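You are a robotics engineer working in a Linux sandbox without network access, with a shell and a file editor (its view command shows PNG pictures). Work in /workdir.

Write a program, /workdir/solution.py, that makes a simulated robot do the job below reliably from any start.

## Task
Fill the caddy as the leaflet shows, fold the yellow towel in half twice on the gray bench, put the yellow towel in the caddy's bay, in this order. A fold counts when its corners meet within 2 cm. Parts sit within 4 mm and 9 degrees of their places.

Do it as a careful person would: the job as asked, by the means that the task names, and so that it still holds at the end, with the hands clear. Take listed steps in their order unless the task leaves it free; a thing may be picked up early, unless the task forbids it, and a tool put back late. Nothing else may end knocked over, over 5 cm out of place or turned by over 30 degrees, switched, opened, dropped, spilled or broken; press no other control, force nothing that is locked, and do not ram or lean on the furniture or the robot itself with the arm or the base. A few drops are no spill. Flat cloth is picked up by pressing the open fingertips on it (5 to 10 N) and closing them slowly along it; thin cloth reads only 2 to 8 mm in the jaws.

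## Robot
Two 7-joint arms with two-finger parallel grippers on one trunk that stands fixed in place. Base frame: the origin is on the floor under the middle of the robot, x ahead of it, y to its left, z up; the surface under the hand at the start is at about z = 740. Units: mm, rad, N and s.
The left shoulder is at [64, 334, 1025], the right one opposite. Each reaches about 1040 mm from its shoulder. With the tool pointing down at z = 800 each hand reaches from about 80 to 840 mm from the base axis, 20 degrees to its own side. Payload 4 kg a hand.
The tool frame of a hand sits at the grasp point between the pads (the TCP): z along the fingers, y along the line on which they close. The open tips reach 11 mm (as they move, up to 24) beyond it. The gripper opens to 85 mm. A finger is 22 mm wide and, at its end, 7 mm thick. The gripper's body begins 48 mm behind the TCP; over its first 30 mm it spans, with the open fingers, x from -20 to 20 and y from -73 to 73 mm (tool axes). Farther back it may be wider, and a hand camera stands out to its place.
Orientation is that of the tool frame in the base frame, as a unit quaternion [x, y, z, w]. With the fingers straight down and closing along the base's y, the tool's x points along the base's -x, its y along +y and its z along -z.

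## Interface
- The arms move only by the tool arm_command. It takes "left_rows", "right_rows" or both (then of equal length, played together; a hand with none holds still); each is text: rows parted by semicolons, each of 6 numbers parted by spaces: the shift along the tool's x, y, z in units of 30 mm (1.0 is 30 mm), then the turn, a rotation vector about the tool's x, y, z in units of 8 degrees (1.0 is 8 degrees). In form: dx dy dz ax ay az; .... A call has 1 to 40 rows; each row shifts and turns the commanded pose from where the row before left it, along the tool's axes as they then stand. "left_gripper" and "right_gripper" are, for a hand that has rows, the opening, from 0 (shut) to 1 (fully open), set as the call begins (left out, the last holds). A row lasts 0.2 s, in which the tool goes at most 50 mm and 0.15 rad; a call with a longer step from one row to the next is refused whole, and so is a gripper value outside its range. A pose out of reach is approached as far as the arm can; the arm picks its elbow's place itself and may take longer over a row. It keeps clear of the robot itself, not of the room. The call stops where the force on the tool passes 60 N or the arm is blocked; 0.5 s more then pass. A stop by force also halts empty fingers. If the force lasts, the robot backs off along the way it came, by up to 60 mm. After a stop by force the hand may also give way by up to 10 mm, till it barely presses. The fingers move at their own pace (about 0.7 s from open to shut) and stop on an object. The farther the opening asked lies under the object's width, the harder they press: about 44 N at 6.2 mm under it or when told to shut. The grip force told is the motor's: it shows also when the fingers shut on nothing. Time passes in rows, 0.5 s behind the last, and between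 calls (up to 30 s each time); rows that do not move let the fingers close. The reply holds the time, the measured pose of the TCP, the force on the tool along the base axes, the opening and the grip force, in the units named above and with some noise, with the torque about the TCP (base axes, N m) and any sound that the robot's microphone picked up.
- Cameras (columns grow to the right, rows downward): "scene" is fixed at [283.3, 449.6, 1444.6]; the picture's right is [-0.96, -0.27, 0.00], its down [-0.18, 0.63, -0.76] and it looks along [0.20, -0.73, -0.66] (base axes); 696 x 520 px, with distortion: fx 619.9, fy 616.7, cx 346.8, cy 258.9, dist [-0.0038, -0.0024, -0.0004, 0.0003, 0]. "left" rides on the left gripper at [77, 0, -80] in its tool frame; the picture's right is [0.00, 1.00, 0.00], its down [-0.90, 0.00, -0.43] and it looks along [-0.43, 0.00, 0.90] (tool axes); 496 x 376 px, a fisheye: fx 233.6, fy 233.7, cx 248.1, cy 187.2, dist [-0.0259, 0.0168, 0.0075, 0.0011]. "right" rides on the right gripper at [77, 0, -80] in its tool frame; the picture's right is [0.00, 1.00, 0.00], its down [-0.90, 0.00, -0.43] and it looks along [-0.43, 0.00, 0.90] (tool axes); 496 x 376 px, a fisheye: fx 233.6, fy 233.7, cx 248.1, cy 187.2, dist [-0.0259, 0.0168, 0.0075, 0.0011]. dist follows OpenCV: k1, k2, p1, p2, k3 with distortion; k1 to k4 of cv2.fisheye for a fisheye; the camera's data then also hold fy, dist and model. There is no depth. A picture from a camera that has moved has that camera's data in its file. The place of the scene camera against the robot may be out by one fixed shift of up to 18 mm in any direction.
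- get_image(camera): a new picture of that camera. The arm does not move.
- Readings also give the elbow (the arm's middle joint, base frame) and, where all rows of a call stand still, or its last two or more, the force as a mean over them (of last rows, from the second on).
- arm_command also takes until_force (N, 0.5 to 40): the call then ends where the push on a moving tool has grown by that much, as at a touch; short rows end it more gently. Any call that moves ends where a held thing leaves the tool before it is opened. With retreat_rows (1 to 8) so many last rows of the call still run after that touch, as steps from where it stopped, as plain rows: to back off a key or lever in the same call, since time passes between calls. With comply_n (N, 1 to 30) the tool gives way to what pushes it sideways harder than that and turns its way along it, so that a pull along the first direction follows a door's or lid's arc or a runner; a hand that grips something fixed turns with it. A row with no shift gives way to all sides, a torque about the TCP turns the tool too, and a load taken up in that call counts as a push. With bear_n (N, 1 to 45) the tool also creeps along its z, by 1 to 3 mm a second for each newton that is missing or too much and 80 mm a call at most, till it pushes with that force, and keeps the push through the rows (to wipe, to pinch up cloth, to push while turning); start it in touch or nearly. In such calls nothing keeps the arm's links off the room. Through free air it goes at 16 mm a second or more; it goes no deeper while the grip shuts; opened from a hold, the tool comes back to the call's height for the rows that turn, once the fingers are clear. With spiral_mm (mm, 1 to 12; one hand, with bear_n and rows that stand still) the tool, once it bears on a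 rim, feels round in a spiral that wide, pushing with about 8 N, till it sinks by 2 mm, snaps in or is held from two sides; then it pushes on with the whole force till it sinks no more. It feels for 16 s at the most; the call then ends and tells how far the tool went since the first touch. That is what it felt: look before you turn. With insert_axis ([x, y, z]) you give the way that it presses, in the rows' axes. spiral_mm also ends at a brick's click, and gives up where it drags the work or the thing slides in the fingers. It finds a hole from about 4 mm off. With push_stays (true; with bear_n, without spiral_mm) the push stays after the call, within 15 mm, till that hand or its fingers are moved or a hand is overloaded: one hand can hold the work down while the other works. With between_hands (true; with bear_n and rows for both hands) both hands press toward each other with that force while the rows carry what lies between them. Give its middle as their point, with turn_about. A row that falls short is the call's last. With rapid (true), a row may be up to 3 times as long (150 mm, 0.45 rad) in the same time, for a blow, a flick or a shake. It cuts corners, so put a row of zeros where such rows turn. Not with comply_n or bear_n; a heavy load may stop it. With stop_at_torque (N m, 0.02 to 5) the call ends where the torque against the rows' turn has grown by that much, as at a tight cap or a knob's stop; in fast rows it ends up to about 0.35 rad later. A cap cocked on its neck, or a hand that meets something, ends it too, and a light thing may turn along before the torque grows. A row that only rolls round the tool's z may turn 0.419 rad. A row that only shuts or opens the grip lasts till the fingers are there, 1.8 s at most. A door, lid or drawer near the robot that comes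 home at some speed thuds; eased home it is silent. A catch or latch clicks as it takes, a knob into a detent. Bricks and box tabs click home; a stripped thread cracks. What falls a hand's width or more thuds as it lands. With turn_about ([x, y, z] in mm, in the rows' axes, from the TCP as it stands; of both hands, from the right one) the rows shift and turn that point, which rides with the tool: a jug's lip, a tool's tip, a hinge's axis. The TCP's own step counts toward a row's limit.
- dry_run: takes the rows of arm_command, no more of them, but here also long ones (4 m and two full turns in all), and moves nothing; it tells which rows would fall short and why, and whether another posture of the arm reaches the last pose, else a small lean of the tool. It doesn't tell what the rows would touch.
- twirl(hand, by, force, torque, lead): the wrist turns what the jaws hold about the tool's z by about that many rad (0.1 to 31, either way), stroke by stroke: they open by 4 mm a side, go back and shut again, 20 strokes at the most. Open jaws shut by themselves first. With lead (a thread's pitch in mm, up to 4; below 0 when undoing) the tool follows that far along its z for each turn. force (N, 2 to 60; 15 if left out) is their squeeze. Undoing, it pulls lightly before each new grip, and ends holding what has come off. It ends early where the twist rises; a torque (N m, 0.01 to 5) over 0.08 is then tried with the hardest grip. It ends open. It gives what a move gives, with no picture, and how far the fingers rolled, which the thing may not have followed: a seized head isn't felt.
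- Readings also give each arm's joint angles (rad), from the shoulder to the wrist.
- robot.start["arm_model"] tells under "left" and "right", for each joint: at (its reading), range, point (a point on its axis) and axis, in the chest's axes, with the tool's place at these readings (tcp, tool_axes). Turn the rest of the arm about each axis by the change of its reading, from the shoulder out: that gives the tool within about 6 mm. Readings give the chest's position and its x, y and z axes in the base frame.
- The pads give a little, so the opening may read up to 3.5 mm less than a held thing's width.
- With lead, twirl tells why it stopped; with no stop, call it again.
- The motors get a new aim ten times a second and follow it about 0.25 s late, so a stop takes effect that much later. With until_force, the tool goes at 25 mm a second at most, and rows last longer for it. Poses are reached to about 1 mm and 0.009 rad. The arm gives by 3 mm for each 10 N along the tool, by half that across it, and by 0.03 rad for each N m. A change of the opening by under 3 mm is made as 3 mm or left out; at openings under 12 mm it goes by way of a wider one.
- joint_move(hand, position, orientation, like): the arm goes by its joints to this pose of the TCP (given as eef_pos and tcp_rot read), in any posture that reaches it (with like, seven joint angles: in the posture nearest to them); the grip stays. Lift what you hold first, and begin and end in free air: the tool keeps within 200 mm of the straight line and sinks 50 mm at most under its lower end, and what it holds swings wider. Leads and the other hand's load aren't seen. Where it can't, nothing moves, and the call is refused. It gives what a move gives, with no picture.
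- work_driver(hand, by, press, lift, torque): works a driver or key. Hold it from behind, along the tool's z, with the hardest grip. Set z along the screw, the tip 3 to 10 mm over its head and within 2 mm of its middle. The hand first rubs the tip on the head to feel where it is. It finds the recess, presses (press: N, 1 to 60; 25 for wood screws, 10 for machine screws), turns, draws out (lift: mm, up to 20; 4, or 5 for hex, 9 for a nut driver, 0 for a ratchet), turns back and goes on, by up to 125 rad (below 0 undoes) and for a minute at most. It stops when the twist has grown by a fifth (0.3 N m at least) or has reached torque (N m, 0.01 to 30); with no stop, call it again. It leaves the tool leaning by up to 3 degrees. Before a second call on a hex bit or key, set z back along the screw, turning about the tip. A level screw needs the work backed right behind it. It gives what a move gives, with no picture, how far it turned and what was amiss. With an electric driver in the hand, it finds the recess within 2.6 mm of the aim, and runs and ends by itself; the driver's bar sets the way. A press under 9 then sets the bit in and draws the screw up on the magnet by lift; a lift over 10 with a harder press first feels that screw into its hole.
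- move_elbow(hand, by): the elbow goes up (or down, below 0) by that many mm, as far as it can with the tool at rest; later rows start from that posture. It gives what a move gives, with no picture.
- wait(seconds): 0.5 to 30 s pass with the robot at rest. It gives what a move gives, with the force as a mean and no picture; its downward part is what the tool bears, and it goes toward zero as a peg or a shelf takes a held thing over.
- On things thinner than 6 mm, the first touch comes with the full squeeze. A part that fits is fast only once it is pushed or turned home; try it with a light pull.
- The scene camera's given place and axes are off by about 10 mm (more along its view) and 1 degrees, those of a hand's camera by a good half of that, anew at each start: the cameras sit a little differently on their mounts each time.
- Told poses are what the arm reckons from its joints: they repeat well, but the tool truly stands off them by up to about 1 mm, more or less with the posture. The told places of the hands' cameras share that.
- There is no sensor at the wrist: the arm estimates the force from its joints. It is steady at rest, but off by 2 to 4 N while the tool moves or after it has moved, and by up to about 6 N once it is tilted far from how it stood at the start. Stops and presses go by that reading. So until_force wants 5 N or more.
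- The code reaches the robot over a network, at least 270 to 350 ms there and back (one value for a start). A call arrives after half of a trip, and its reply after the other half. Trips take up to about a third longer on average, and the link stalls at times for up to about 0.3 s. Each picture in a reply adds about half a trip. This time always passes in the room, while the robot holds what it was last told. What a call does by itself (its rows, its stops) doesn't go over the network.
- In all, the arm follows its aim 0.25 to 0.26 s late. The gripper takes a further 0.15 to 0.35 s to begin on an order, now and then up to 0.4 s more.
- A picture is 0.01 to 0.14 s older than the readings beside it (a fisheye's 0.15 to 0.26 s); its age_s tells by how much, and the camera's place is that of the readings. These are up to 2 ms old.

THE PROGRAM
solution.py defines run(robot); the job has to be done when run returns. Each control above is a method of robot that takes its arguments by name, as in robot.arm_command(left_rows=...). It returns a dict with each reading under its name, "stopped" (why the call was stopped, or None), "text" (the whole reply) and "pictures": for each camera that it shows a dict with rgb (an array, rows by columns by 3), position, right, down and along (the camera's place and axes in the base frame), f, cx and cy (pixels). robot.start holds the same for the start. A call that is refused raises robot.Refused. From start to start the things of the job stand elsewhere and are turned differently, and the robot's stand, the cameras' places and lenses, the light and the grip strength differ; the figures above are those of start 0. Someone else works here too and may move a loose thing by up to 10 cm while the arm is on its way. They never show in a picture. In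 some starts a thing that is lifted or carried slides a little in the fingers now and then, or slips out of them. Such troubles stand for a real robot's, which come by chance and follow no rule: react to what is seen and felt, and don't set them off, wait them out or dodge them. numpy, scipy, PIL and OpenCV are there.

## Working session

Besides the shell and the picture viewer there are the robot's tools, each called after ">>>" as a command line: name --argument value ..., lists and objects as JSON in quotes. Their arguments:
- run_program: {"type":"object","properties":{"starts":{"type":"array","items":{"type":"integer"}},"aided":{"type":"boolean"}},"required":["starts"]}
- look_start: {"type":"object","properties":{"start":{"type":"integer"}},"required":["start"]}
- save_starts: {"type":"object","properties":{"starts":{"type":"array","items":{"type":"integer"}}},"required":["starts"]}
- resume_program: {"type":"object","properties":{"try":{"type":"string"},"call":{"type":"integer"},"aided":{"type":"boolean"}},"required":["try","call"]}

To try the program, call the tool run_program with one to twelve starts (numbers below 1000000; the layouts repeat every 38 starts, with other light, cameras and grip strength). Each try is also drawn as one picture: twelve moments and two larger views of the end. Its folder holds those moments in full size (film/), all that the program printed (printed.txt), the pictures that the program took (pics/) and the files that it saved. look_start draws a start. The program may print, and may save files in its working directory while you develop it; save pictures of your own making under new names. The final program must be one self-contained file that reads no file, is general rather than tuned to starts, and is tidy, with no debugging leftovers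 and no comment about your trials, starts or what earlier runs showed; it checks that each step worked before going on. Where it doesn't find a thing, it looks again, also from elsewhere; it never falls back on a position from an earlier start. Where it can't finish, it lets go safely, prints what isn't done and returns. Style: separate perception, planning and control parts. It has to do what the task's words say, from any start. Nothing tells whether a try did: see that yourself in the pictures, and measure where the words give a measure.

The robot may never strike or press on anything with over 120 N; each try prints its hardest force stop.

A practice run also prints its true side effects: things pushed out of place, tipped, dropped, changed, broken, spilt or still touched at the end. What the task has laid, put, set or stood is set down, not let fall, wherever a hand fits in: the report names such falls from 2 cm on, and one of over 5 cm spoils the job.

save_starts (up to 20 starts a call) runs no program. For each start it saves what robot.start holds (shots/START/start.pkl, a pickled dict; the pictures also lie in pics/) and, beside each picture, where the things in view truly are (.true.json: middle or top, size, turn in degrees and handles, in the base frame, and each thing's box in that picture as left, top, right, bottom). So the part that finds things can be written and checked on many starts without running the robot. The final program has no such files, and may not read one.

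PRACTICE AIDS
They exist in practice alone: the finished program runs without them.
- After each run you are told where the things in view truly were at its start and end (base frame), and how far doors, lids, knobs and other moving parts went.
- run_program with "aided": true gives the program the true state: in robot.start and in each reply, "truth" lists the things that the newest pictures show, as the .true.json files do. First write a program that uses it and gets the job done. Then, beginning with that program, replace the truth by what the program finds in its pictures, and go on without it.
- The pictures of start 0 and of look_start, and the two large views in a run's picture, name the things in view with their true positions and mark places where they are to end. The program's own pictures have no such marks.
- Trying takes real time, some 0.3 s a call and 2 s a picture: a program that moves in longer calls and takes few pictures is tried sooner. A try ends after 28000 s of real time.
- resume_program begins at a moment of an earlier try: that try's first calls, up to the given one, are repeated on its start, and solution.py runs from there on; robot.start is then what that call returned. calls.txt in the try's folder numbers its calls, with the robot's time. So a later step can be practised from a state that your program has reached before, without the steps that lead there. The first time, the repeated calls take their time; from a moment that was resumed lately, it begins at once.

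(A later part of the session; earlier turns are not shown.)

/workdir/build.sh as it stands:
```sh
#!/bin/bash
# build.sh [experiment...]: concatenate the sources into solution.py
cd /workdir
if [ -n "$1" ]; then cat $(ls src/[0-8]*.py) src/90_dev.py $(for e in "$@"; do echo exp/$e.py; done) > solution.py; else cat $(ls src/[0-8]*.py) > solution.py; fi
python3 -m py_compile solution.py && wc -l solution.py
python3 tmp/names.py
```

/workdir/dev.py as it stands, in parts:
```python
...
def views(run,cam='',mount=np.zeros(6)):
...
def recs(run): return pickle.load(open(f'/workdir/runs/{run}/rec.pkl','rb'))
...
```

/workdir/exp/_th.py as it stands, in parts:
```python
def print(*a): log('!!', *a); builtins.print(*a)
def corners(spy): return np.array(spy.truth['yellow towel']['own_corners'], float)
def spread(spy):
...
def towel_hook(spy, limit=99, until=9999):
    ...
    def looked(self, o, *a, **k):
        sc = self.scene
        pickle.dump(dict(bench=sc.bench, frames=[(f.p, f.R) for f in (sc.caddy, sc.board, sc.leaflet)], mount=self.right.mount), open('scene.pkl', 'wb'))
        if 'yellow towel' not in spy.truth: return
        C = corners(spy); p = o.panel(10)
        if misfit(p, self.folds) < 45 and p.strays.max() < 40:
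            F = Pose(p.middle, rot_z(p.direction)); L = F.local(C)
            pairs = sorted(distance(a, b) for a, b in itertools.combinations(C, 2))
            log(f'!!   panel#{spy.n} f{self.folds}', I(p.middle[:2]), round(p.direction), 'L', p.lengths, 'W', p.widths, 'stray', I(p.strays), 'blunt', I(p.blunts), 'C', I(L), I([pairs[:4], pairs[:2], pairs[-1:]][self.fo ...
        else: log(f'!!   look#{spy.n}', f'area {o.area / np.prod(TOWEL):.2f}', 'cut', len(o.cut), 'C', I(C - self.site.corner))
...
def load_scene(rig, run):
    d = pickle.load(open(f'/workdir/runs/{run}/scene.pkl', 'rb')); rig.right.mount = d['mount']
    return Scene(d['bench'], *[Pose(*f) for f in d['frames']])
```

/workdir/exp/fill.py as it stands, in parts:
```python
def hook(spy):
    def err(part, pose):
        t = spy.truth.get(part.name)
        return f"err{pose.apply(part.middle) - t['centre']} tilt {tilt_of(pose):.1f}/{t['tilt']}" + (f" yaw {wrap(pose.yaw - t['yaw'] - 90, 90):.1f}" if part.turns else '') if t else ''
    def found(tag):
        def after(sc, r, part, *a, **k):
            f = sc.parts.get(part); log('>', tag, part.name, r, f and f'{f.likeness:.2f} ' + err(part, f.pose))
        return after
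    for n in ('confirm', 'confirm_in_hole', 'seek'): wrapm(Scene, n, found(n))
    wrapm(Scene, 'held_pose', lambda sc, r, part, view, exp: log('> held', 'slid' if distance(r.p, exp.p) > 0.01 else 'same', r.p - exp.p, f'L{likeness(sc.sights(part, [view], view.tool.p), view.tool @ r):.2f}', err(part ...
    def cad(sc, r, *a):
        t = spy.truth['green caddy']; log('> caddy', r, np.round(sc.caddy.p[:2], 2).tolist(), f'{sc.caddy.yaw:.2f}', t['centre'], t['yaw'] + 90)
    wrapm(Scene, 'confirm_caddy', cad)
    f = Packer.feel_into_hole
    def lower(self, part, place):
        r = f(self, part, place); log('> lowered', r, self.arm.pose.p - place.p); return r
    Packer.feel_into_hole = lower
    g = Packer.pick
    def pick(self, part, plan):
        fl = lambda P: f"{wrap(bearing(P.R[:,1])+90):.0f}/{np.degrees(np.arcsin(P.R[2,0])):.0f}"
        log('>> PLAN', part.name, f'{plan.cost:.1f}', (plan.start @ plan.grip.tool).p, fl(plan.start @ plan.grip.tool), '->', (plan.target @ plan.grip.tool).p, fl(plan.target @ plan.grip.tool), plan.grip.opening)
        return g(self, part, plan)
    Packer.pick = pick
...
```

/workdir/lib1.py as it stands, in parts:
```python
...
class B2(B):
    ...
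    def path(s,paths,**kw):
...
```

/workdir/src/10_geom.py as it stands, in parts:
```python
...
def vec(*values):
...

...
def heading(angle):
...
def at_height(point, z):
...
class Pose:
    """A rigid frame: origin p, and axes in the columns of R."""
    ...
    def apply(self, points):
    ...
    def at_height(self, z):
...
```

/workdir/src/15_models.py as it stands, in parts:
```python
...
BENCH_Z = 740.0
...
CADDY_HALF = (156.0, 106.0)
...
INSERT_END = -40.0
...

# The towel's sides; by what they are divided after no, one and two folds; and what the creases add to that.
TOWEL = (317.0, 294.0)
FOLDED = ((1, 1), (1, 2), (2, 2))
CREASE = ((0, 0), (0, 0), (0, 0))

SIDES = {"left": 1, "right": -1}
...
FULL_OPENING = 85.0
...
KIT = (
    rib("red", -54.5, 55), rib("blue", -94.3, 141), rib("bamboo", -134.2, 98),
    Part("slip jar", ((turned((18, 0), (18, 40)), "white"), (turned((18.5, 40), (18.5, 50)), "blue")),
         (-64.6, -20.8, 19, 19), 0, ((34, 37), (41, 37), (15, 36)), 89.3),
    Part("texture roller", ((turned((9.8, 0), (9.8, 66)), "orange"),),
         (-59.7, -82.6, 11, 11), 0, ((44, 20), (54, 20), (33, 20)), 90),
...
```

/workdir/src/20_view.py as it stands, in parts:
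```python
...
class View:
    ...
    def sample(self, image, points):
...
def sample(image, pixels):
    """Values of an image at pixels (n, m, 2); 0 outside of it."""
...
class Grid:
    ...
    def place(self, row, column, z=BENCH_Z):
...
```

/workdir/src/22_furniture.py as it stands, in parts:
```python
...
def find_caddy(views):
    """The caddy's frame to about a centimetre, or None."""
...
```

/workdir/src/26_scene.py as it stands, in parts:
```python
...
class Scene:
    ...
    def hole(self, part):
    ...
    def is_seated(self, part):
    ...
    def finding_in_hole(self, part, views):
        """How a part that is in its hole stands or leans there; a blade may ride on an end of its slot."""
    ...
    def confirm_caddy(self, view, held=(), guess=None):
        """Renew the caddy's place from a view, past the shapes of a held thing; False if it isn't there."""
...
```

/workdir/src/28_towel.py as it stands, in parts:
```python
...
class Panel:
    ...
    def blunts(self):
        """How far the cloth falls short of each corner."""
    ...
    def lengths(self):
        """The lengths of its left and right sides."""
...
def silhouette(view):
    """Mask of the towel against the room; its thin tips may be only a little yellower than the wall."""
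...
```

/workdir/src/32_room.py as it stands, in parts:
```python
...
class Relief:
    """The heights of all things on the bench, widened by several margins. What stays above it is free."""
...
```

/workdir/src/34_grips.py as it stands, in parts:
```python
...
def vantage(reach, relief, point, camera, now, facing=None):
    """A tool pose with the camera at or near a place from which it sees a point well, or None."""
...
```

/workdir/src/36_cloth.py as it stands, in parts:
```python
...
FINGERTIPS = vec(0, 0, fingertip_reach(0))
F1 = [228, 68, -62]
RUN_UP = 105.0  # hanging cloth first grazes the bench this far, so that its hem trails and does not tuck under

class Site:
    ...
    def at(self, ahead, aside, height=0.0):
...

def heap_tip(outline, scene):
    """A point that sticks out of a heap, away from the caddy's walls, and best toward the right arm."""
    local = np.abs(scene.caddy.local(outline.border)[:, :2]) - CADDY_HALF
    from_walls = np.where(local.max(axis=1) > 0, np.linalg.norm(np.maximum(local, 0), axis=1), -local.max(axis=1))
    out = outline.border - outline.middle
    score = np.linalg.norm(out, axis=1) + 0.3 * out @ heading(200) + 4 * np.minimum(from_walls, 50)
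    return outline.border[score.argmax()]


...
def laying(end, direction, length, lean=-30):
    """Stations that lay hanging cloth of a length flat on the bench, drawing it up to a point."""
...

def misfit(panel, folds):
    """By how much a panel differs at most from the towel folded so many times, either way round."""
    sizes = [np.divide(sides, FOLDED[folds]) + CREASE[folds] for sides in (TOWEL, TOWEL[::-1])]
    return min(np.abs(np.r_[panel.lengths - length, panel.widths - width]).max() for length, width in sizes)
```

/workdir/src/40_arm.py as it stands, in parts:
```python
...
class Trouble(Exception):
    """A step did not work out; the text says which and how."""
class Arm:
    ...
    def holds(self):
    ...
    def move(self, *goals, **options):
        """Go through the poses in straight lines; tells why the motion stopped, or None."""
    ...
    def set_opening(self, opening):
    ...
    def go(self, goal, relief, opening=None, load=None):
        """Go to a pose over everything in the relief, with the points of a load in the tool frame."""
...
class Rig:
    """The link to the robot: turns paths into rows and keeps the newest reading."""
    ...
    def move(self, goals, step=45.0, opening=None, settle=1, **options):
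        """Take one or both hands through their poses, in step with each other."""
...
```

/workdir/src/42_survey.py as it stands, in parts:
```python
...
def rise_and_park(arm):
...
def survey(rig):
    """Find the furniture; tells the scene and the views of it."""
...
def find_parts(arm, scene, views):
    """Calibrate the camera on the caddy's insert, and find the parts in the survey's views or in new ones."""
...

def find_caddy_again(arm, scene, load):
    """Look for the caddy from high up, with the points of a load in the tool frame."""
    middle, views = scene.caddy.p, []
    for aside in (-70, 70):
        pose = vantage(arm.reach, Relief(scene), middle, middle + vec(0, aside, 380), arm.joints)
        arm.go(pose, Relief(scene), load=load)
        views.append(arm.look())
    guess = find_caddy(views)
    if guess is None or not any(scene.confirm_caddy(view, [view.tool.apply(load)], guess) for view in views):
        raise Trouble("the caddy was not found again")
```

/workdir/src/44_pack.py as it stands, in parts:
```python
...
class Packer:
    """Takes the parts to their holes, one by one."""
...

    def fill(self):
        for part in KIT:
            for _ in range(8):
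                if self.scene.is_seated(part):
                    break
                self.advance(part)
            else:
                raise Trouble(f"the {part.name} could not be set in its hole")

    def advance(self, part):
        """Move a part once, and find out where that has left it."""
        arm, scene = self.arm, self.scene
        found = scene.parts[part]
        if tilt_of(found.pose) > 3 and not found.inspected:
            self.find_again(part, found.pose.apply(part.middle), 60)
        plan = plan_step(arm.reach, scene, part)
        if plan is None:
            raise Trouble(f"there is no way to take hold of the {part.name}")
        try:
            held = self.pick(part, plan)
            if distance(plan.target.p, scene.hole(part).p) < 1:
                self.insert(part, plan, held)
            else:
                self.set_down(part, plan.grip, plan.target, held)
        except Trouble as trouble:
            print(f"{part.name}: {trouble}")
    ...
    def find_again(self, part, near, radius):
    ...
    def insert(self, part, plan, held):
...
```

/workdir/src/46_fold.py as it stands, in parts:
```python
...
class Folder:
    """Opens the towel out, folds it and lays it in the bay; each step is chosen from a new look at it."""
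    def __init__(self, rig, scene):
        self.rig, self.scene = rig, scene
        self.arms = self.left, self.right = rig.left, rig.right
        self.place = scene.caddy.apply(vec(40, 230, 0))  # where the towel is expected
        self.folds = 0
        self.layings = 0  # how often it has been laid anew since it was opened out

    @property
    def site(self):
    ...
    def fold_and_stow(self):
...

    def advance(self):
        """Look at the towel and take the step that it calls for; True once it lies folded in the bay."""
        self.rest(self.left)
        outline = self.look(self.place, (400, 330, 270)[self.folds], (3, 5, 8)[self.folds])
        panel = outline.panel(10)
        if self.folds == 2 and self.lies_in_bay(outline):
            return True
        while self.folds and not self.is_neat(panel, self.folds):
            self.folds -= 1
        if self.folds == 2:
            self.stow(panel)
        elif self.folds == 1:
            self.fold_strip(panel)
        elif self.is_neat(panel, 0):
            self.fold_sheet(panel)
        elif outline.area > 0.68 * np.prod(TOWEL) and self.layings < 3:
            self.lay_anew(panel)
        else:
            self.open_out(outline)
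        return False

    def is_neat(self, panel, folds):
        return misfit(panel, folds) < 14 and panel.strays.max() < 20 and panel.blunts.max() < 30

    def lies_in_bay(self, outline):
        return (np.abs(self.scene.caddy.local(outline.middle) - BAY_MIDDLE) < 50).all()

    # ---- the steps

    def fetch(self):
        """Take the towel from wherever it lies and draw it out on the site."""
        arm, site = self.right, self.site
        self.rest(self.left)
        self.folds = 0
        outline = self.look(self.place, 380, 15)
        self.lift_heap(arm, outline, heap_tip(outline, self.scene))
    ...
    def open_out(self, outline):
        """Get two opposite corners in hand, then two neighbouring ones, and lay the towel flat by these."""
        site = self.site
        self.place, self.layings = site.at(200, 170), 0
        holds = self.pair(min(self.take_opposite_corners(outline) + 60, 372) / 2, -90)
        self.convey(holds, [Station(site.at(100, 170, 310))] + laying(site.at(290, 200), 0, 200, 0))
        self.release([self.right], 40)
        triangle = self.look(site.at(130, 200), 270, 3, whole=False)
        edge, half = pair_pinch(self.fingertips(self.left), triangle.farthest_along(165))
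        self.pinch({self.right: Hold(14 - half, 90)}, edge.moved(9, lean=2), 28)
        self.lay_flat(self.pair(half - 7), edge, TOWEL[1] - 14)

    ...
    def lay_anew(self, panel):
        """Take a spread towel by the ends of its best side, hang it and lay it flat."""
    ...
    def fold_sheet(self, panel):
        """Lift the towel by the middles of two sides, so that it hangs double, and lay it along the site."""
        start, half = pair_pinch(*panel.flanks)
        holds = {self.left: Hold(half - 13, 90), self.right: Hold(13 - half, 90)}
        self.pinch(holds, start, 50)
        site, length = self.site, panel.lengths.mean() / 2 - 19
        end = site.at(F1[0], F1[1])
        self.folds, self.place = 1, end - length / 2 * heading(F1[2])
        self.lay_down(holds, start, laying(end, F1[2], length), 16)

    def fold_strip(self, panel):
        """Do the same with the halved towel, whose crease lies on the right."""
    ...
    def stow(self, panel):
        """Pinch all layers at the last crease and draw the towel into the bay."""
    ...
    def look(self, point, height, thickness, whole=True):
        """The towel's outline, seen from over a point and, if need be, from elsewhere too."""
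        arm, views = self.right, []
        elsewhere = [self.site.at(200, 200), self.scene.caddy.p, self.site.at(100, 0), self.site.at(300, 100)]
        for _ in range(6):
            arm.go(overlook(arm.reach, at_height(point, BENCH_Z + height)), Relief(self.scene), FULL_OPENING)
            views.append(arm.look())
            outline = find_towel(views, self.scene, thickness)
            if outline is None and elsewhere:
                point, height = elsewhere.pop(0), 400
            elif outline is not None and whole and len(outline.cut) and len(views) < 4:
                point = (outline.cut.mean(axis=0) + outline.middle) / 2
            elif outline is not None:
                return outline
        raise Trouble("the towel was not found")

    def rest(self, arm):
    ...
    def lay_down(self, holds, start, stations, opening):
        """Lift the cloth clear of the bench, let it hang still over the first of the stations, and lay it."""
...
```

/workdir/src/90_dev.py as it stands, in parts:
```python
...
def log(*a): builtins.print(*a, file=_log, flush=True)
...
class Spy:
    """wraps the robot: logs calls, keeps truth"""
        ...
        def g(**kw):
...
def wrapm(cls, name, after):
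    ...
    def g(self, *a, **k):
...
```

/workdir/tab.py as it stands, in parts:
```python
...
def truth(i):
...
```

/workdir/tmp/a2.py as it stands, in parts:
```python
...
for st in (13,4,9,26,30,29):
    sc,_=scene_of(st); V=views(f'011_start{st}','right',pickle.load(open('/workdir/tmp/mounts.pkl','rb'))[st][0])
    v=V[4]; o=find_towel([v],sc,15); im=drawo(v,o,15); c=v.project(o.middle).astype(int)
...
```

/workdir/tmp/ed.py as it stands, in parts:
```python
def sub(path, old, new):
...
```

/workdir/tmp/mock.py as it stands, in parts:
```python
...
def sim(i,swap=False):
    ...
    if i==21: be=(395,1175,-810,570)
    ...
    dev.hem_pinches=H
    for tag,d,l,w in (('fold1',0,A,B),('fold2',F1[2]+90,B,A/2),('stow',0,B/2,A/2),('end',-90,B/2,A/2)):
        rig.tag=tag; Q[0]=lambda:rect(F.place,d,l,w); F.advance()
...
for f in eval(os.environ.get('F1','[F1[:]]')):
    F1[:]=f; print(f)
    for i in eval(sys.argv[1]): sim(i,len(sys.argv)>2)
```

```bash
cd /workdir; sed -i -E "s/0.08, 0.27\)\)\), disc\([0-9]\)\)/0.08, 0.27))), disc(1))/" src/28_towel.py; cat > tmp/a.py <<'EOF'
import sys; sys.path.insert(0,'/workdir')
from dev import *
for run,ns in (('044_start7',(61,63,65)),('044_start7',(39,41,43)),('038_start7',(105,107,109))):
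    V=[v for v in views(run) if v.n in ns]; R={r['n']:r['reading'] for r in recs(run)}; g=R[ns[0]]; o='left' if V[0].side=='right' else 'right'
    top=Pose(g[o+'_eef_pos'],Rotation.from_quat(g[o+'_tcp_rot']).as_matrix()).apply(FINGERTIPS)
    for v in V:
        C=np.array(v.truth['yellow towel']['own_corners'])-top; print(C[np.argsort(C[:,2])[:2]].round().tolist(), (v.camera.p-top).round())
    points = top + np.moveaxis(np.mgrid[-128:129:4, -128:129:4, -440:-130:3], 0, -1); votes=0
    for view in V: votes = votes + view.sample(np.float32(np.where(silhouette(view), 1, -3) * view.clear), points.reshape(len(points), -1, 3))
    labels, count = ndimage.label(votes.reshape(points.shape[:3]) > 1.5, np.ones((3, 3, 3)))
    for k in range(1,count+1):
        P=points[labels==k]-top; print(k,len(P),P[P[:,2].argmin()].round(),P[P[:,2].argmax()].round())
EOF
python3 tmp/a.py
```

```text
[[49.0, 29.0, -297.0], [-41.0, -32.0, -245.0]] [-155.  249. -323.]
[[53.0, 39.0, -296.0], [-40.0, -30.0, -245.0]] [   9.  293. -323.]
[[51.0, 39.0, -297.0], [-41.0, -31.0, -245.0]] [ -73.  271. -322.]
1 32122 [ -36.  108. -269.] [ -72.   52. -131.]
2 1 [ -64.   84. -131.] [ -64.   84. -131.]
3 1 [ -60.  -56. -131.] [ -60.  -56. -131.]
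4 92 [ -56.  -52. -440.] [ -48.  -12. -431.]
5 1 [ -28.  124. -398.] [ -28.  124. -398.]
6 31 [  16.   80. -428.] [  -8.  120. -404.]
[[48.0, 10.0, -320.0], [-31.0, -2.0, -293.0]] [-154.  250. -323.]
[[48.0, 8.0, -320.0], [-32.0, -1.0, -293.0]] [  10.  293. -323.]
[[48.0, 7.0, -320.0], [-31.0, -2.0, -293.0]] [ -72.  272. -322.]
1 31514 [  40.   12. -305.] [ -72.   52. -131.]
2 109 [ -56.  -48. -440.] [ -48.  -12. -431.]
3 1 [ -44.   20. -431.] [ -44.   20. -431.]
4 1 [ -40.   12. -434.] [ -40.   12. -434.]
5 1 [ -28.  124. -398.] [ -28.  124. -398.]
6 33 [  12.   84. -425.] [  -8.  120. -404.]
7 2 [  24.   72. -431.] [  20.   76. -428.]
8 3 [  56.  -84. -260.] [  56.  -88. -254.]
[[-23.0, -74.0, -327.0], [81.0, -15.0, -252.0]] [  10. -293. -322.]
[[-23.0, -76.0, -327.0], [81.0, -16.0, -252.0]] [-154. -249. -322.]
[[-22.0, -73.0, -328.0], [82.0, -16.0, -252.0]] [ -73. -271. -322.]
1 69042 [ -32.  -40. -350.] [ -44.  -40. -131.]
2 49 [ -36.   -4. -359.] [ -56.  -36. -350.]
3 3 [ -48.  -88. -143.] [ -48.  -84. -137.]
4 1 [ -48.  -76. -131.] [ -48.  -76. -131.]
```

```bash
cd /workdir; cat src/22_furniture.py | sed -n 1,235p
```

```text
# ============================================================================
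# Perception: bench, caddy, drying board and leaflet
# ============================================================================

def room_grid():
    return Grid(100, 1200, -1120, 400, 4.0)


def match_shape(grid, layers, templates, radius, turn=4):
    """Best place and turn of a flat shape in some evidence layers, and its mean evidence there.

    `templates` draws the shape's weights for each layer on a grid in the shape's own frame.
    """
    span = grid.step * np.ceil(radius / grid.step)
    best = (-np.inf, None)
    shapes = [np.float32(t) for t in templates(Grid(-span, span + 1, -span, span + 1, grid.step))]
    size, total = len(shapes[0]), sum(np.abs(shape).sum() for shape in shapes)
    for yaw in np.arange(-180, 180, turn):
        spin = cv2.getRotationMatrix2D((size // 2, size // 2), float(yaw), 1)
        score = sum(cv2.filter2D(layer, -1, cv2.warpAffine(shape, spin, (size, size)),
                                 borderType=cv2.BORDER_CONSTANT) for layer, shape in zip(layers, shapes))
        row, column = np.unravel_index(score.argmax(), score.shape)
        if score[row, column] / total > best[0]:
            best = (score[row, column] / total, Pose(grid.place(row, column), rot_z(yaw)))
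    return best[1], best[0]


def find_caddy(views):
    """The caddy's frame to about a centimetre, or None."""
    def templates(g):
        x, y = CADDY_HALF
        insert = g.inside(WALL - x, INSERT_END, WALL - y, y - WALL)
        ring = g.inside(-x - 20, x + 20, -y - 20, y + 20) & ~g.inside(-x, x, -y, y)
        return 1.0 * g.inside(INSERT_END, x, -y, y) - ring, 1.0 * insert - 0.5 * ring

    grid = room_grid()
    layers = [grid.evidence(views, colour, INSERT_Z - 3) for colour in ("green", "wood")]
    frame, score = match_shape(grid, layers, templates, 220)
    return frame if score > 0.2 else None


def insert_edges(parts):
    """Points on the insert's border and on the rims of these parts' holes, with normals toward the wood."""
    x, y = CADDY_HALF[0] - WALL, CADDY_HALF[1] - WALL
    points, normals = [], []

    def rectangle(cx, cy, half_x, half_y, sense):
        for axis, side in itertools.product((0, 1), (1, -1)):
            half, normal = vec(half_x, half_y), np.eye(2)[axis] * side
            along = np.eye(2)[1 - axis]
            for s in np.linspace(-1, 1, int(np.clip(half @ along / 3, 3, 14))) * max(half @ along - 4, 1.2):
                points.append(vec(cx, cy) + normal * half + along * s)
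                normals.append(normal * sense)

    rectangle((INSERT_END - x) / 2, 0, (INSERT_END + x) / 2, y, -1)
    for part in parts:
        if part.turns:
            rectangle(*part.hole, 1)
            continue
        for angle in range(0, 360, 18):
            normals.append(heading(angle)[:2])
            points.append(vec(*part.hole[:2]) + normals[-1] * part.hole[2])
    level = np.full(len(points), INSERT_Z - BENCH_Z)
    return np.c_[points, level], np.c_[normals, 0 * level]


def peak_offsets(strength, offsets, choice):
    """Where each row of `strength` peaks near its chosen index, to a fraction of a step."""
    index, rows = np.clip(choice, 1, len(offsets) - 2), np.arange(len(strength))
    before, at, after = (strength[rows, index + k] for k in (-1, 0, 1))
    shift = np.clip((before - after) / np.minimum(2 * (before - 2 * at + after), -1e-6), -1, 1)
    return offsets[index] + shift * (offsets[1] - offsets[0]), at, index == choice


def trace_insert(view, caddy, edges, reach, hidden=None):
    """Pixels where the wood ends across each edge point, which were found, and how many were in sight."""
    points, normals = edges
    offsets = np.arange(-reach, reach + 0.01, 0.25)
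    pixels = view.project(caddy.apply(points[:, None] + normals[:, None] * offsets[None, :, None]))
    clear = view.clear if hidden is None else view.clear * ~hidden
    eye = caddy.local(view.camera.p) - points
    on_border = (np.abs(points[:, :2]) > np.subtract(CADDY_HALF, WALL + 0.5)).any(axis=1)
    seen = (sample(clear, pixels).min(axis=1) > 0.99) & ~(on_border & ((eye * normals).sum(axis=1) < 0))
    red = cv2.GaussianBlur(sample(view.rgb[..., 0], pixels), (0, 1), 2.0)
    slope = np.gradient(red, axis=1)
    found, strength, inner = peak_offsets(slope, offsets, (slope * red ** 1.5).argmax(axis=1))
    good = seen & inner & (strength > 1.2)
    return view.project(caddy.apply(points + normals * found[:, None]))[good], good, int(seen.sum())


def insert_misses(view, caddy, edges, trace):
    pixels, good, _ = trace
    seen_at = caddy.local(view.on_level(pixels, INSERT_Z))
    return ((seen_at - edges[0][good]) * edges[1][good]).sum(axis=1)


def slid(frame, change):
    return frame @ Pose([change[0], change[1], 0], rot_z(change[2]))


def align_insert(view, caddy, parts, reach=30):
    """The caddy's frame as this one view has it, by matching the pattern of these parts' holes."""
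    x0, x1, y = WALL - CADDY_HALF[0], INSERT_END, CADDY_HALF[1] - WALL
    plan = Grid(x0 - 5, x1 + 6, -y - 5, y + 6, 1.0)
    wood = plan.inside(x0, x1, -y, y)
    for part in parts:
        dx, dy = np.abs(plan.x - part.hole[0]) / part.hole[2], np.abs(plan.y - part.hole[1]) / part.hole[3]
        wood &= (np.maximum(dx, dy) if part.turns else np.hypot(dx, dy)) > 1
    best = (-1.0, caddy)
    for turn, scale in itertools.product(np.arange(-6, 6.1, 1.5), (0.95, 1.0, 1.05)):
        frame = slid(caddy, (0, 0, turn))
        grid = Grid(x0 - 5 - reach, x1 + 6 + reach, -y - 5 - reach, y + 6 + reach, 1.0, frame)
        level = view.camera.p[2] - scale * (view.camera.p[2] - INSERT_Z)
        score = cv2.matchTemplate(view.sample(view.rgb[..., 0], grid.points(level)), np.float32(wood),
                                  cv2.TM_CCOEFF_NORMED)
        row, column = np.unravel_index(score.argmax(), score.shape)
        if score[row, column] > best[0]:
            found = slid(frame, (row - reach, column - reach, 0))
            best = (score[row, column], found.shifted((level - INSERT_Z) * UP))
    return best[1]


def calibrate(near, far, caddy, parts, mount):
    """Fit the camera's mount and the caddy's frame to views of the insert; None if they disagree.

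    The `far` views, which may show little of it, join in once the `near` ones have given a first fit.
    """
    edges, views = insert_edges(parts), near
    traces = [trace_insert(view, align_insert(view, caddy, parts), edges, 3.5) for view in views]

    def misses(x):
        for view in near + far:
            view.set_mount(x[:6])
        frame = slid(caddy, x[6:])
        return np.concatenate([insert_misses(view, frame, edges, trace) for view, trace in zip(views, traces)]
                              + [x[:6] * vec(0.03, 0.03, 0.02, 0.3, 0.3, 0.3)])

    x = np.r_[mount, 0, 0, 0]
    for reach in (4.0, 2.5, 1.75, 1.75):
        x = least_squares(misses, x, loss="soft_l1", f_scale=0.3).x
        misses(x)
        views = near + far
        traces = [trace_insert(view, slid(caddy, x[6:]), edges, reach) for view in views]
    frame = slid(caddy, x[6:])
    agreement = [np.sum(np.abs(insert_misses(view, frame, edges, trace)) < 0.9) / (trace[2] + 10)
                 for view, trace in zip(near, traces)]
    return (x[:6], frame) if len(near) > 2 and min(agreement) > 0.4 else None


def track_caddy(view, caddy, parts, hidden, reaches=(4.0, 2.5, 1.75)):
    """The caddy's frame refined in a calibrated view; None if the view shows that it isn't there."""
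    edges, change = insert_edges(parts), np.zeros(3)
    for reach in reaches:
        trace = trace_insert(view, slid(caddy, change), edges, reach, hidden)
        change = least_squares(lambda x: np.r_[insert_misses(view, slid(caddy, x), edges, trace), x * vec(0.3, 0.3, 1)],
                               change, loss="soft_l1", f_scale=0.3).x
    agreeing = np.sum(np.abs(insert_misses(view, slid(caddy, change), edges, trace)) < 0.8)
    if trace[2] < 25:
        return caddy
    return slid(caddy, change) if agreeing > 0.45 * trace[2] else None


def find_board(views, caddy):
    """The drying board's frame, or None."""
    def templates(g):
        x, y = BOARD_HALF
        board = g.inside(-x, x, -y, y)
        ribs = [g.inside(part.stand[0] - 14, part.stand[0] + 14, -40, 40) for part in KIT[:2]]
        return 1.0 * (board & ~g.inside(*RACK)) - (g.inside(-x - 16, x + 16, -y - 16, y + 16) & ~board), *ribs

    grid = room_grid()
    beside = np.abs(caddy.local(grid.points(BENCH_Z))[..., :2]) > CADDY_HALF
    layers = [np.where(beside.any(axis=-1), grid.evidence(views, "wood", BOARD_Z), np.float32(-1))]
    layers += [np.maximum(grid.evidence(views, colour, RACK_Z + 15), 0) for colour in ("red", "blue")]
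    frame, score = match_shape(grid, layers, templates, 210)
    if score < 0.3:
        return None
    weights = np.float32(templates(Grid(-190, 191, -104, 105, 2.0))[0])
    wood = [(view, view.evidence("wood", BACKDROP)) for view in views]

    def misfit(x):
        points = Grid(-190, 191, -104, 105, 2.0, slid(frame, x)).points(BOARD_Z)
        return -sum((view.sample(image, points) * weights).sum() for view, image in wood)

    return slid(frame, descend(misfit, vec(3, 3, 1.5)))


def descend(cost, steps, evaluations=120):
    """A small change that minimises a cost, searched from zero with these first steps."""
    simplex = np.vstack([np.zeros(len(steps)), np.diag(steps)])
    return minimize(cost, simplex[0], method="Nelder-Mead",
                    options={"initial_simplex": simplex, "maxfev": evaluations, "xatol": 0.1, "fatol": np.inf}).x


def find_bench(views):
    """The bench top as (x0, x1, y0, y1), from its front and right edges."""
    grid, top = room_grid(), 0.0
    for view in views:
        tone, pixels = view.tone, view.project(grid.points(BENCH_Z))
        lit = np.where((tone[..., 2] > -0.4) & (tone[..., 1] - tone[..., 0] < 0.9), 1, -1)
        top = top + sample(np.float32(lit) * view.clear, pixels)
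    top = np.sign(top)

    def rise(profile):
        window = np.r_[np.ones(12), -np.ones(12)]
        return int(np.convolve(profile, window, "same")[12:len(profile) // 2].argmax()) + 12

    corner = grid.place(rise(top[:, 90:230].mean(axis=1)) + 1.5, rise(top[80:170].mean(axis=0)) + 1.5)
    return corner[0], corner[0] + BENCH_SIZE[0], corner[1], corner[1] + BENCH_SIZE[1]


def leaflet_face(up, left):
    """Points on the printed face in the leaflet's frame, from mm up the slope and left of its middle."""
    slope = unit(vec(2 * LEAFLET_HALF[0], 0, LEAFLET_HEIGHT))
    return vec(0, 0, LEAFLET_HEIGHT / 2) + np.multiply.outer(up, slope) + np.multiply.outer(left, vec(0, 1, 0))


def find_leaflet(views, caddy):
    """The leaflet's frame, from the two dark green pictures in its bottom row, or None."""
    pictures = leaflet_face(vec(-102, -100), vec(18, -125))
    grid = room_grid()
    level = BENCH_Z + pictures[0, 2]
    green = grid.evidence(views, "green", level) > 0.3
    green &= (np.abs(caddy.local(grid.points(BENCH_Z))[..., :2]) > np.add(CADDY_HALF, 25)).any(axis=-1)
    count, _, stats, centres = cv2.connectedComponentsWithStats(np.uint8(green))
    spots = [(grid.place(*centres[i][::-1]), stats[i, 4]) for i in range(1, count) if stats[i, 4] > 15]
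    pairs = [(min(size_a, size_b) - 8 * abs(distance(a, b) - distance(*pictures)), a, b)
             for (a, size_a), (b, size_b) in itertools.permutations(spots, 2) if abs(wrap(bearing(a - b) - 90)) < 45]
    if not pairs:
        return None
    score, left, right = max(pairs, key=lambda pair: pair[0])
    turn = rot_z(bearing(left - right) - 90)
    return Pose((left + right) / 2 - turn @ at_height(pictures.mean(axis=0), 0), turn) if score > -100 else None
```

```bash
cd /workdir; cat > tmp/e1.py <<'EOF'
import sys; sys.path.insert(0,'/workdir/tmp')
from ed import sub
F='src/46_fold.py'; C='src/36_cloth.py'; M='src/15_models.py'; S='src/42_survey.py'; P='src/44_pack.py'
sub(M,'''# The towel's sides; by what they are divided after no, one and two folds; and what the creases add to that.
TOWEL = (317.0, 294.0)
FOLDED = ((1, 1), (1, 2), (2, 2))
CREASE = ((0, 0), (0, 0), (0, 0))
''','''# The towel's sides, and by what they are divided after no, one and two folds.
TOWEL = (317.0, 294.0)
FOLDED = ((1, 1), (1, 2), (2, 2))
''')
s=open('/workdir/'+C).read()
a=s.index('def misfit')
s=s[:a]+'''def misfit(panel, folds):
    """How far a panel is from the towel folded so many times, either way round; up to 1 it is neat.

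    A side that is too long shows layers that do not meet; one that is a little short may only be puffed up.
    """
    longer, shorter, narrower, stray, blunt = TOLERANCES[folds]
    misfits = []
    for length, width in np.divide((TOWEL, TOWEL[::-1]), FOLDED[folds]):
        excess = np.r_[panel.lengths - length, panel.widths - width]
        misfits.append(max(excess.max() / longer, -excess[:2].min() / shorter, -excess[2:].min() / narrower))
    return max(min(misfits), panel.strays.max() / stray, panel.blunts.max() / blunt)


'''
open('/workdir/'+C,'w').write(s)
sub(C,'''F1 = [228, 68, -62]
''','''# After no, one and two folds: how much a side may be too long, a flank and an end too short, a side bent, a corner blunt.
TOLERANCES = ((9, 11, 22, 20, 30), (9, 14, 25, 14, 16), (12, 25, 25, 16, 18))
''')
sub(F,'''        site, length = self.site, panel.lengths.mean() / 2 - 19
        end = site.at(F1[0], F1[1])
        self.folds, self.place = 1, end - length / 2 * heading(F1[2])
        self.lay_down(holds, start, laying(end, F1[2], length), 16)
''','''        end, direction, length = self.site.at(228, 68), -62, panel.lengths.mean() / 2 - 19
        self.folds, self.place = 1, end - length / 2 * heading(direction)
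        self.lay_down(holds, start, laying(end, direction, length), 16)
''')
sub(F,'''        self.layings = 0  # how often it has been laid anew since it was opened out
''','''        self.openings = 0  # how often it has been opened out
        self.layings = 0   # how often it has been laid anew since then
''')
sub(F,'''        self.place, self.layings = site.at(200, 170), 0
''','''        self.place, self.layings = site.at(200, 170), 0
        self.openings += 1
''')
s=open('/workdir/'+F).read()
a=s.index('    def advance'); b=s.index('    # ---- the steps')
s=s[:a]+'''    def advance(self):
        """Look at the towel and take the step that it calls for; True once it lies folded in the bay."""
        self.rest(self.left)
        if self.folds == 2:
            watch_caddy(self.right, self.scene)
        outline = self.look(self.place, (400, 330, 270)[self.folds], (3, 5, 10)[self.folds])
        panel = outline.panel(10)
        if self.folds == 2 and lies_in_bay(outline, self.scene.caddy):
            return True
        while self.folds and not self.is_neat(panel, self.folds):
            self.folds -= 1
        if caddy_gaps(outline.border, self.scene.caddy).min() < 0:
            self.fetch()
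        elif self.folds == 2:
            self.stow(panel)
        elif self.folds == 1:
            self.fold_strip(panel)
        elif self.is_neat(panel, 0):
            self.fold_sheet(panel)
        elif outline.area > 0.68 * np.prod(TOWEL) and self.layings < 4:
            self.lay_anew(panel)
        else:
            self.open_out(outline)
        return False

    def is_neat(self, panel, folds):
        return misfit(panel, folds) < 1 + 0.1 * max(self.openings - 2, 0)

    def clear_caddy(self):
        """Take the towel away if it lies on the caddy or close by it."""
        if caddy_gaps(self.look(self.place, 380, 15).border, self.scene.caddy).min() < 20:
            self.fetch()

'''+s[b:]
open('/workdir/'+F,'w').write(s)
sub(F,'''            elif outline is not None:
                return outline
''','''            elif outline is not None:
                self.place = outline.middle
                return outline
''')
sub(C,'''def heap_tip(outline, scene):
    """A point that sticks out of a heap, away from the caddy's walls, and best toward the right arm."""
    local = np.abs(scene.caddy.local(outline.border)[:, :2]) - CADDY_HALF
    from_walls = np.where(local.max(axis=1) > 0, np.linalg.norm(np.maximum(local, 0), axis=1), -local.max(axis=1))
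    out = outline.border - outline.middle
    score = np.linalg.norm(out, axis=1) + 0.3 * out @ heading(200) + 4 * np.minimum(from_walls, 50)
    return outline.border[score.argmax()]
''','''def caddy_gaps(points, caddy):
    """How far points lie outside the caddy; below 0 inside it."""
    local = np.abs(caddy.local(points)[:, :2]) - CADDY_HALF
    return np.where(local.max(axis=1) > 0, np.linalg.norm(np.maximum(local, 0), axis=1), local.max(axis=1))


def lies_in_bay(outline, caddy):
    x, y, _ = caddy.local(outline.border).T
    inside = x.min() > INSERT_END - 8 and x.max() < CADDY_HALF[0] + 2 and np.abs(y).max() < CADDY_HALF[1] + 2
    return inside and 0.19 < outline.area / np.prod(TOWEL) < 0.3


def heap_tip(outline, scene):
    """A point that sticks out of a heap, away from the caddy's walls and the bench's edge, and toward the right arm."""
    room = np.minimum(np.abs(caddy_gaps(outline.border, scene.caddy)), outline.border[:, 0] - scene.bench[0] + 35)
    out = outline.border - outline.middle
    score = np.linalg.norm(out, axis=1) + 0.3 * out @ heading(200) + 4 * np.minimum(room, 50)
    return outline.border[score.argmax()]
''')
sub(S,'''def find_caddy_again(arm, scene, load):
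    """Look for the caddy from high up, with the points of a load in the tool frame."""
    middle, views = scene.caddy.p, []
    for aside in (-70, 70):
        pose = vantage(arm.reach, Relief(scene), middle, middle + vec(0, aside, 380), arm.joints)
        arm.go(pose, Relief(scene), load=load)
        views.append(arm.look())
    guess = find_caddy(views)
    if guess is None or not any(scene.confirm_caddy(view, [view.tool.apply(load)], guess) for view in views):
        raise Trouble("the caddy was not found again")
''','''def view_caddy(arm, scene, aside, height, load=None):
    middle = scene.caddy.p
    pose = vantage(arm.reach, Relief(scene), middle, middle + vec(0, aside, height), arm.joints)
    if pose is None:
        raise Trouble("the caddy cannot be seen")
    arm.go(pose, Relief(scene), load=load)
    return arm.look()


def find_caddy_again(arm, scene, load=None):
    """Look for the caddy from high up, with the points of a load in the tool frame."""
    views = [view_caddy(arm, scene, aside, 380, load) for aside in (-70, 70)]
    guess = find_caddy(views)
    if guess is None or not any(scene.confirm_caddy(view, [] if load is None else [view.tool.apply(load)], guess)
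                                for view in views):
        raise Trouble("the caddy was not found again")


def watch_caddy(arm, scene):
    """Make sure of the caddy's place."""
    if not scene.confirm_caddy(view_caddy(arm, scene, 0, 300)):
        find_caddy_again(arm, scene)
''')
sub(P,'''    def fill(self):
        for part in KIT:
            for _ in range(8):
                if self.scene.is_seated(part):
                    break
                self.advance(part)
            else:
                raise Trouble(f"the {part.name} could not be set in its hole")
''','''    def fill(self):
        for _ in range(3):
            for part in KIT:
                self.seat(part)
            if self.check():
                return
        raise Trouble("the parts do not stay in their holes")

    def seat(self, part):
        for _ in range(8):
            if self.scene.is_seated(part):
                return
            self.advance(part)
        raise Trouble(f"the {part.name} could not be set in its hole")

    def check(self):
        """Look the filled caddy over; a part that it does not show is sought."""
        arm, scene = self.arm, self.scene
        watch_caddy(arm, scene)
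        views = [view_caddy(arm, scene, aside, 260) for aside in (-110, 110)]
        for part in KIT:
            if scene.finding_in_hole(part, views).likeness < 0.2:
                self.find_again(part, scene.hole(part).p, 170)
        return all(map(scene.is_seated, KIT))
''')
open('/workdir/src/50_job.py','w').write('''# ============================================================================
# The job
# ============================================================================

def run(robot):
    rig = Rig(robot)
    undone = ["filling the caddy", "folding the towel and laying it in the bay"]
    try:
        scene, views = survey(rig)
        folder = Folder(rig, scene)
        folder.clear_caddy()
        find_parts(rig.right, scene, views)
        Packer(rig.right, scene).fill()
        undone.pop(0)
        folder.fold_and_stow()
        undone.pop(0)
    except (Trouble, robot.Refused) as trouble:
        print(f"Not done: {' and '.join(undone)} ({trouble}).")
    withdraw(rig)
    if not undone:
        print("Done: the caddy is filled and the folded towel lies in its bay.")


def withdraw(rig):
    """Leave both hands empty and clear of everything."""
    for arm in (rig.left, rig.right):
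        try:
            if arm.holds():
                arm.move(arm.pose.at_height(BENCH_Z), until_force=8)
                arm.set_opening(min(arm.width + 16, FULL_OPENING))
            rise_and_park(arm)
        except (Trouble, rig.robot.Refused) as trouble:
            print(f"The {arm.side} arm is not parked: {trouble}.")
''')
sub('exp/_th.py','if misfit(p, self.folds) < 45 and p.strays.max() < 40:','if misfit(p, self.folds) < 4:')
sub('exp/_th.py',"f'!!   panel#{spy.n} f{self.folds}'","f'!!   panel#{spy.n} f{self.folds} m{misfit(p, self.folds):.2f}'")
s=open('/workdir/exp/fill.py').read()
open('/workdir/exp/_fh.py','w').write(s[:s.index('def print')].replace("for n in ('confirm', 'confirm_in_hole', 'seek'): wrapm(Scene, n, found(n))","for n in ('confirm', 'confirm_in_hole', 'seek'): wrapm(Scene, n, found(n))\n    wrapm(Scene, 'finding_in_hole', lambda sc, r, part, v: log('> inhole', part.name, f'{r.likeness:.2f}', err(part, r.pose)))"))
open('/workdir/exp/full.py','w').write('''job = run
def run(robot):
    spy = Spy(robot); hook(spy); towel_hook(spy, 14, 1300)
    wrapm(Packer, 'fill', lambda s, r: log(f'!! FILLED #{spy.n} t{spy.last["time"]}'))
    try: job(spy)
    except Enough: print('ENOUGH')
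    log('!! END spread', spread(spy), f't{spy.last["time"]}')
''')
EOF
python3 tmp/e1.py; sed -i 's/^for f in eval(os.environ.*/for f in [0]:/; s/    F1\[:\]=f; print(f)/    dev.watch_caddy=lambda *a:0/; s/F1\[2\]+90/28/' tmp/mock.py; ./build.sh _th _fh full; python3 tmp/mock.py 3,8 | grep -v CLEAR; sed -n 1,200p src/34_grips.py | grep -n "def vantage" -A22
```

```text
2779 solution.py
TWICE run
3 [345.  83.] fetch 0.14/189/0 openR 0.04/65/2 openL 0.04/65/2 relayN 0.18/145/2 relayR 0.01/67/5 relayF 0.07/145/5 fold1 0.15/45/0 fold2 0.14/46/8 stow 0.14/112/0 end 0.94/534/0 [30, 94, 97, 30, 35, 38, 29, 33, 34, 4]
8 [395. -70.] fetch 0.15/183/0 openR 0.17/101/2 openL 0.17/101/2 relayN 0.17/145/2 relayR 0.15/7/2 relayF 0.12/143/2 fold1 0.18/88/0 fold2 0.14/45/8 stow 0.26/103/0 end 0.51/550/0 
135:def vantage(reach, relief, point, camera, now, facing=None):
136-    """A tool pose with the camera at or near a place from which it sees a point well, or None."""
137-    inward = unit(at_height(reach.shoulder - camera, 0))
138-    poses, costs = [], []
139-    for pull, turn, lean in itertools.product((0, 60, 130, 220), range(-180, 180, 15), range(0, 61, 10)):
140-        R, place = hand_down(turn, lean), camera + pull * inward
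141-        aim = np.degrees(np.arccos(np.clip(R @ CAMERA_AIM @ unit(point - place), -1, 1)))
142-        if aim < 24:
143-            poses.append(Pose(place - R @ CAMERA_AT, R))
144-            costs.append(pull / 30 + (aim / 16) ** 2 + (0 if facing is None else abs(wrap(turn - facing)) / 15))
145-    cost, q = posture_cost(reach, poses)
146-    cost = cost + costs + 0.3 * np.abs(q - now)[:, 4:].sum(axis=1)
147-    cost[relief.rise(poses, np.vstack(hand_points(FULL_OPENING)))[-1] > -20] = np.inf
148-    return poses[cost.argmin()] if np.isfinite(cost.min()) else None
149-
150-
151-def beside(reach, pose, length):
152-    """A tool pose moved along the jaws' line, to the side that suits the arm."""
153-    poses = [pose.shifted(side * length * unit(at_height(pose.R[:, 1], 0))) for side in (1, -1)]
154-    return poses[posture_cost(reach, poses)[0].argmin()]
155-
156-
157-def hole_targets(scene, part):
```

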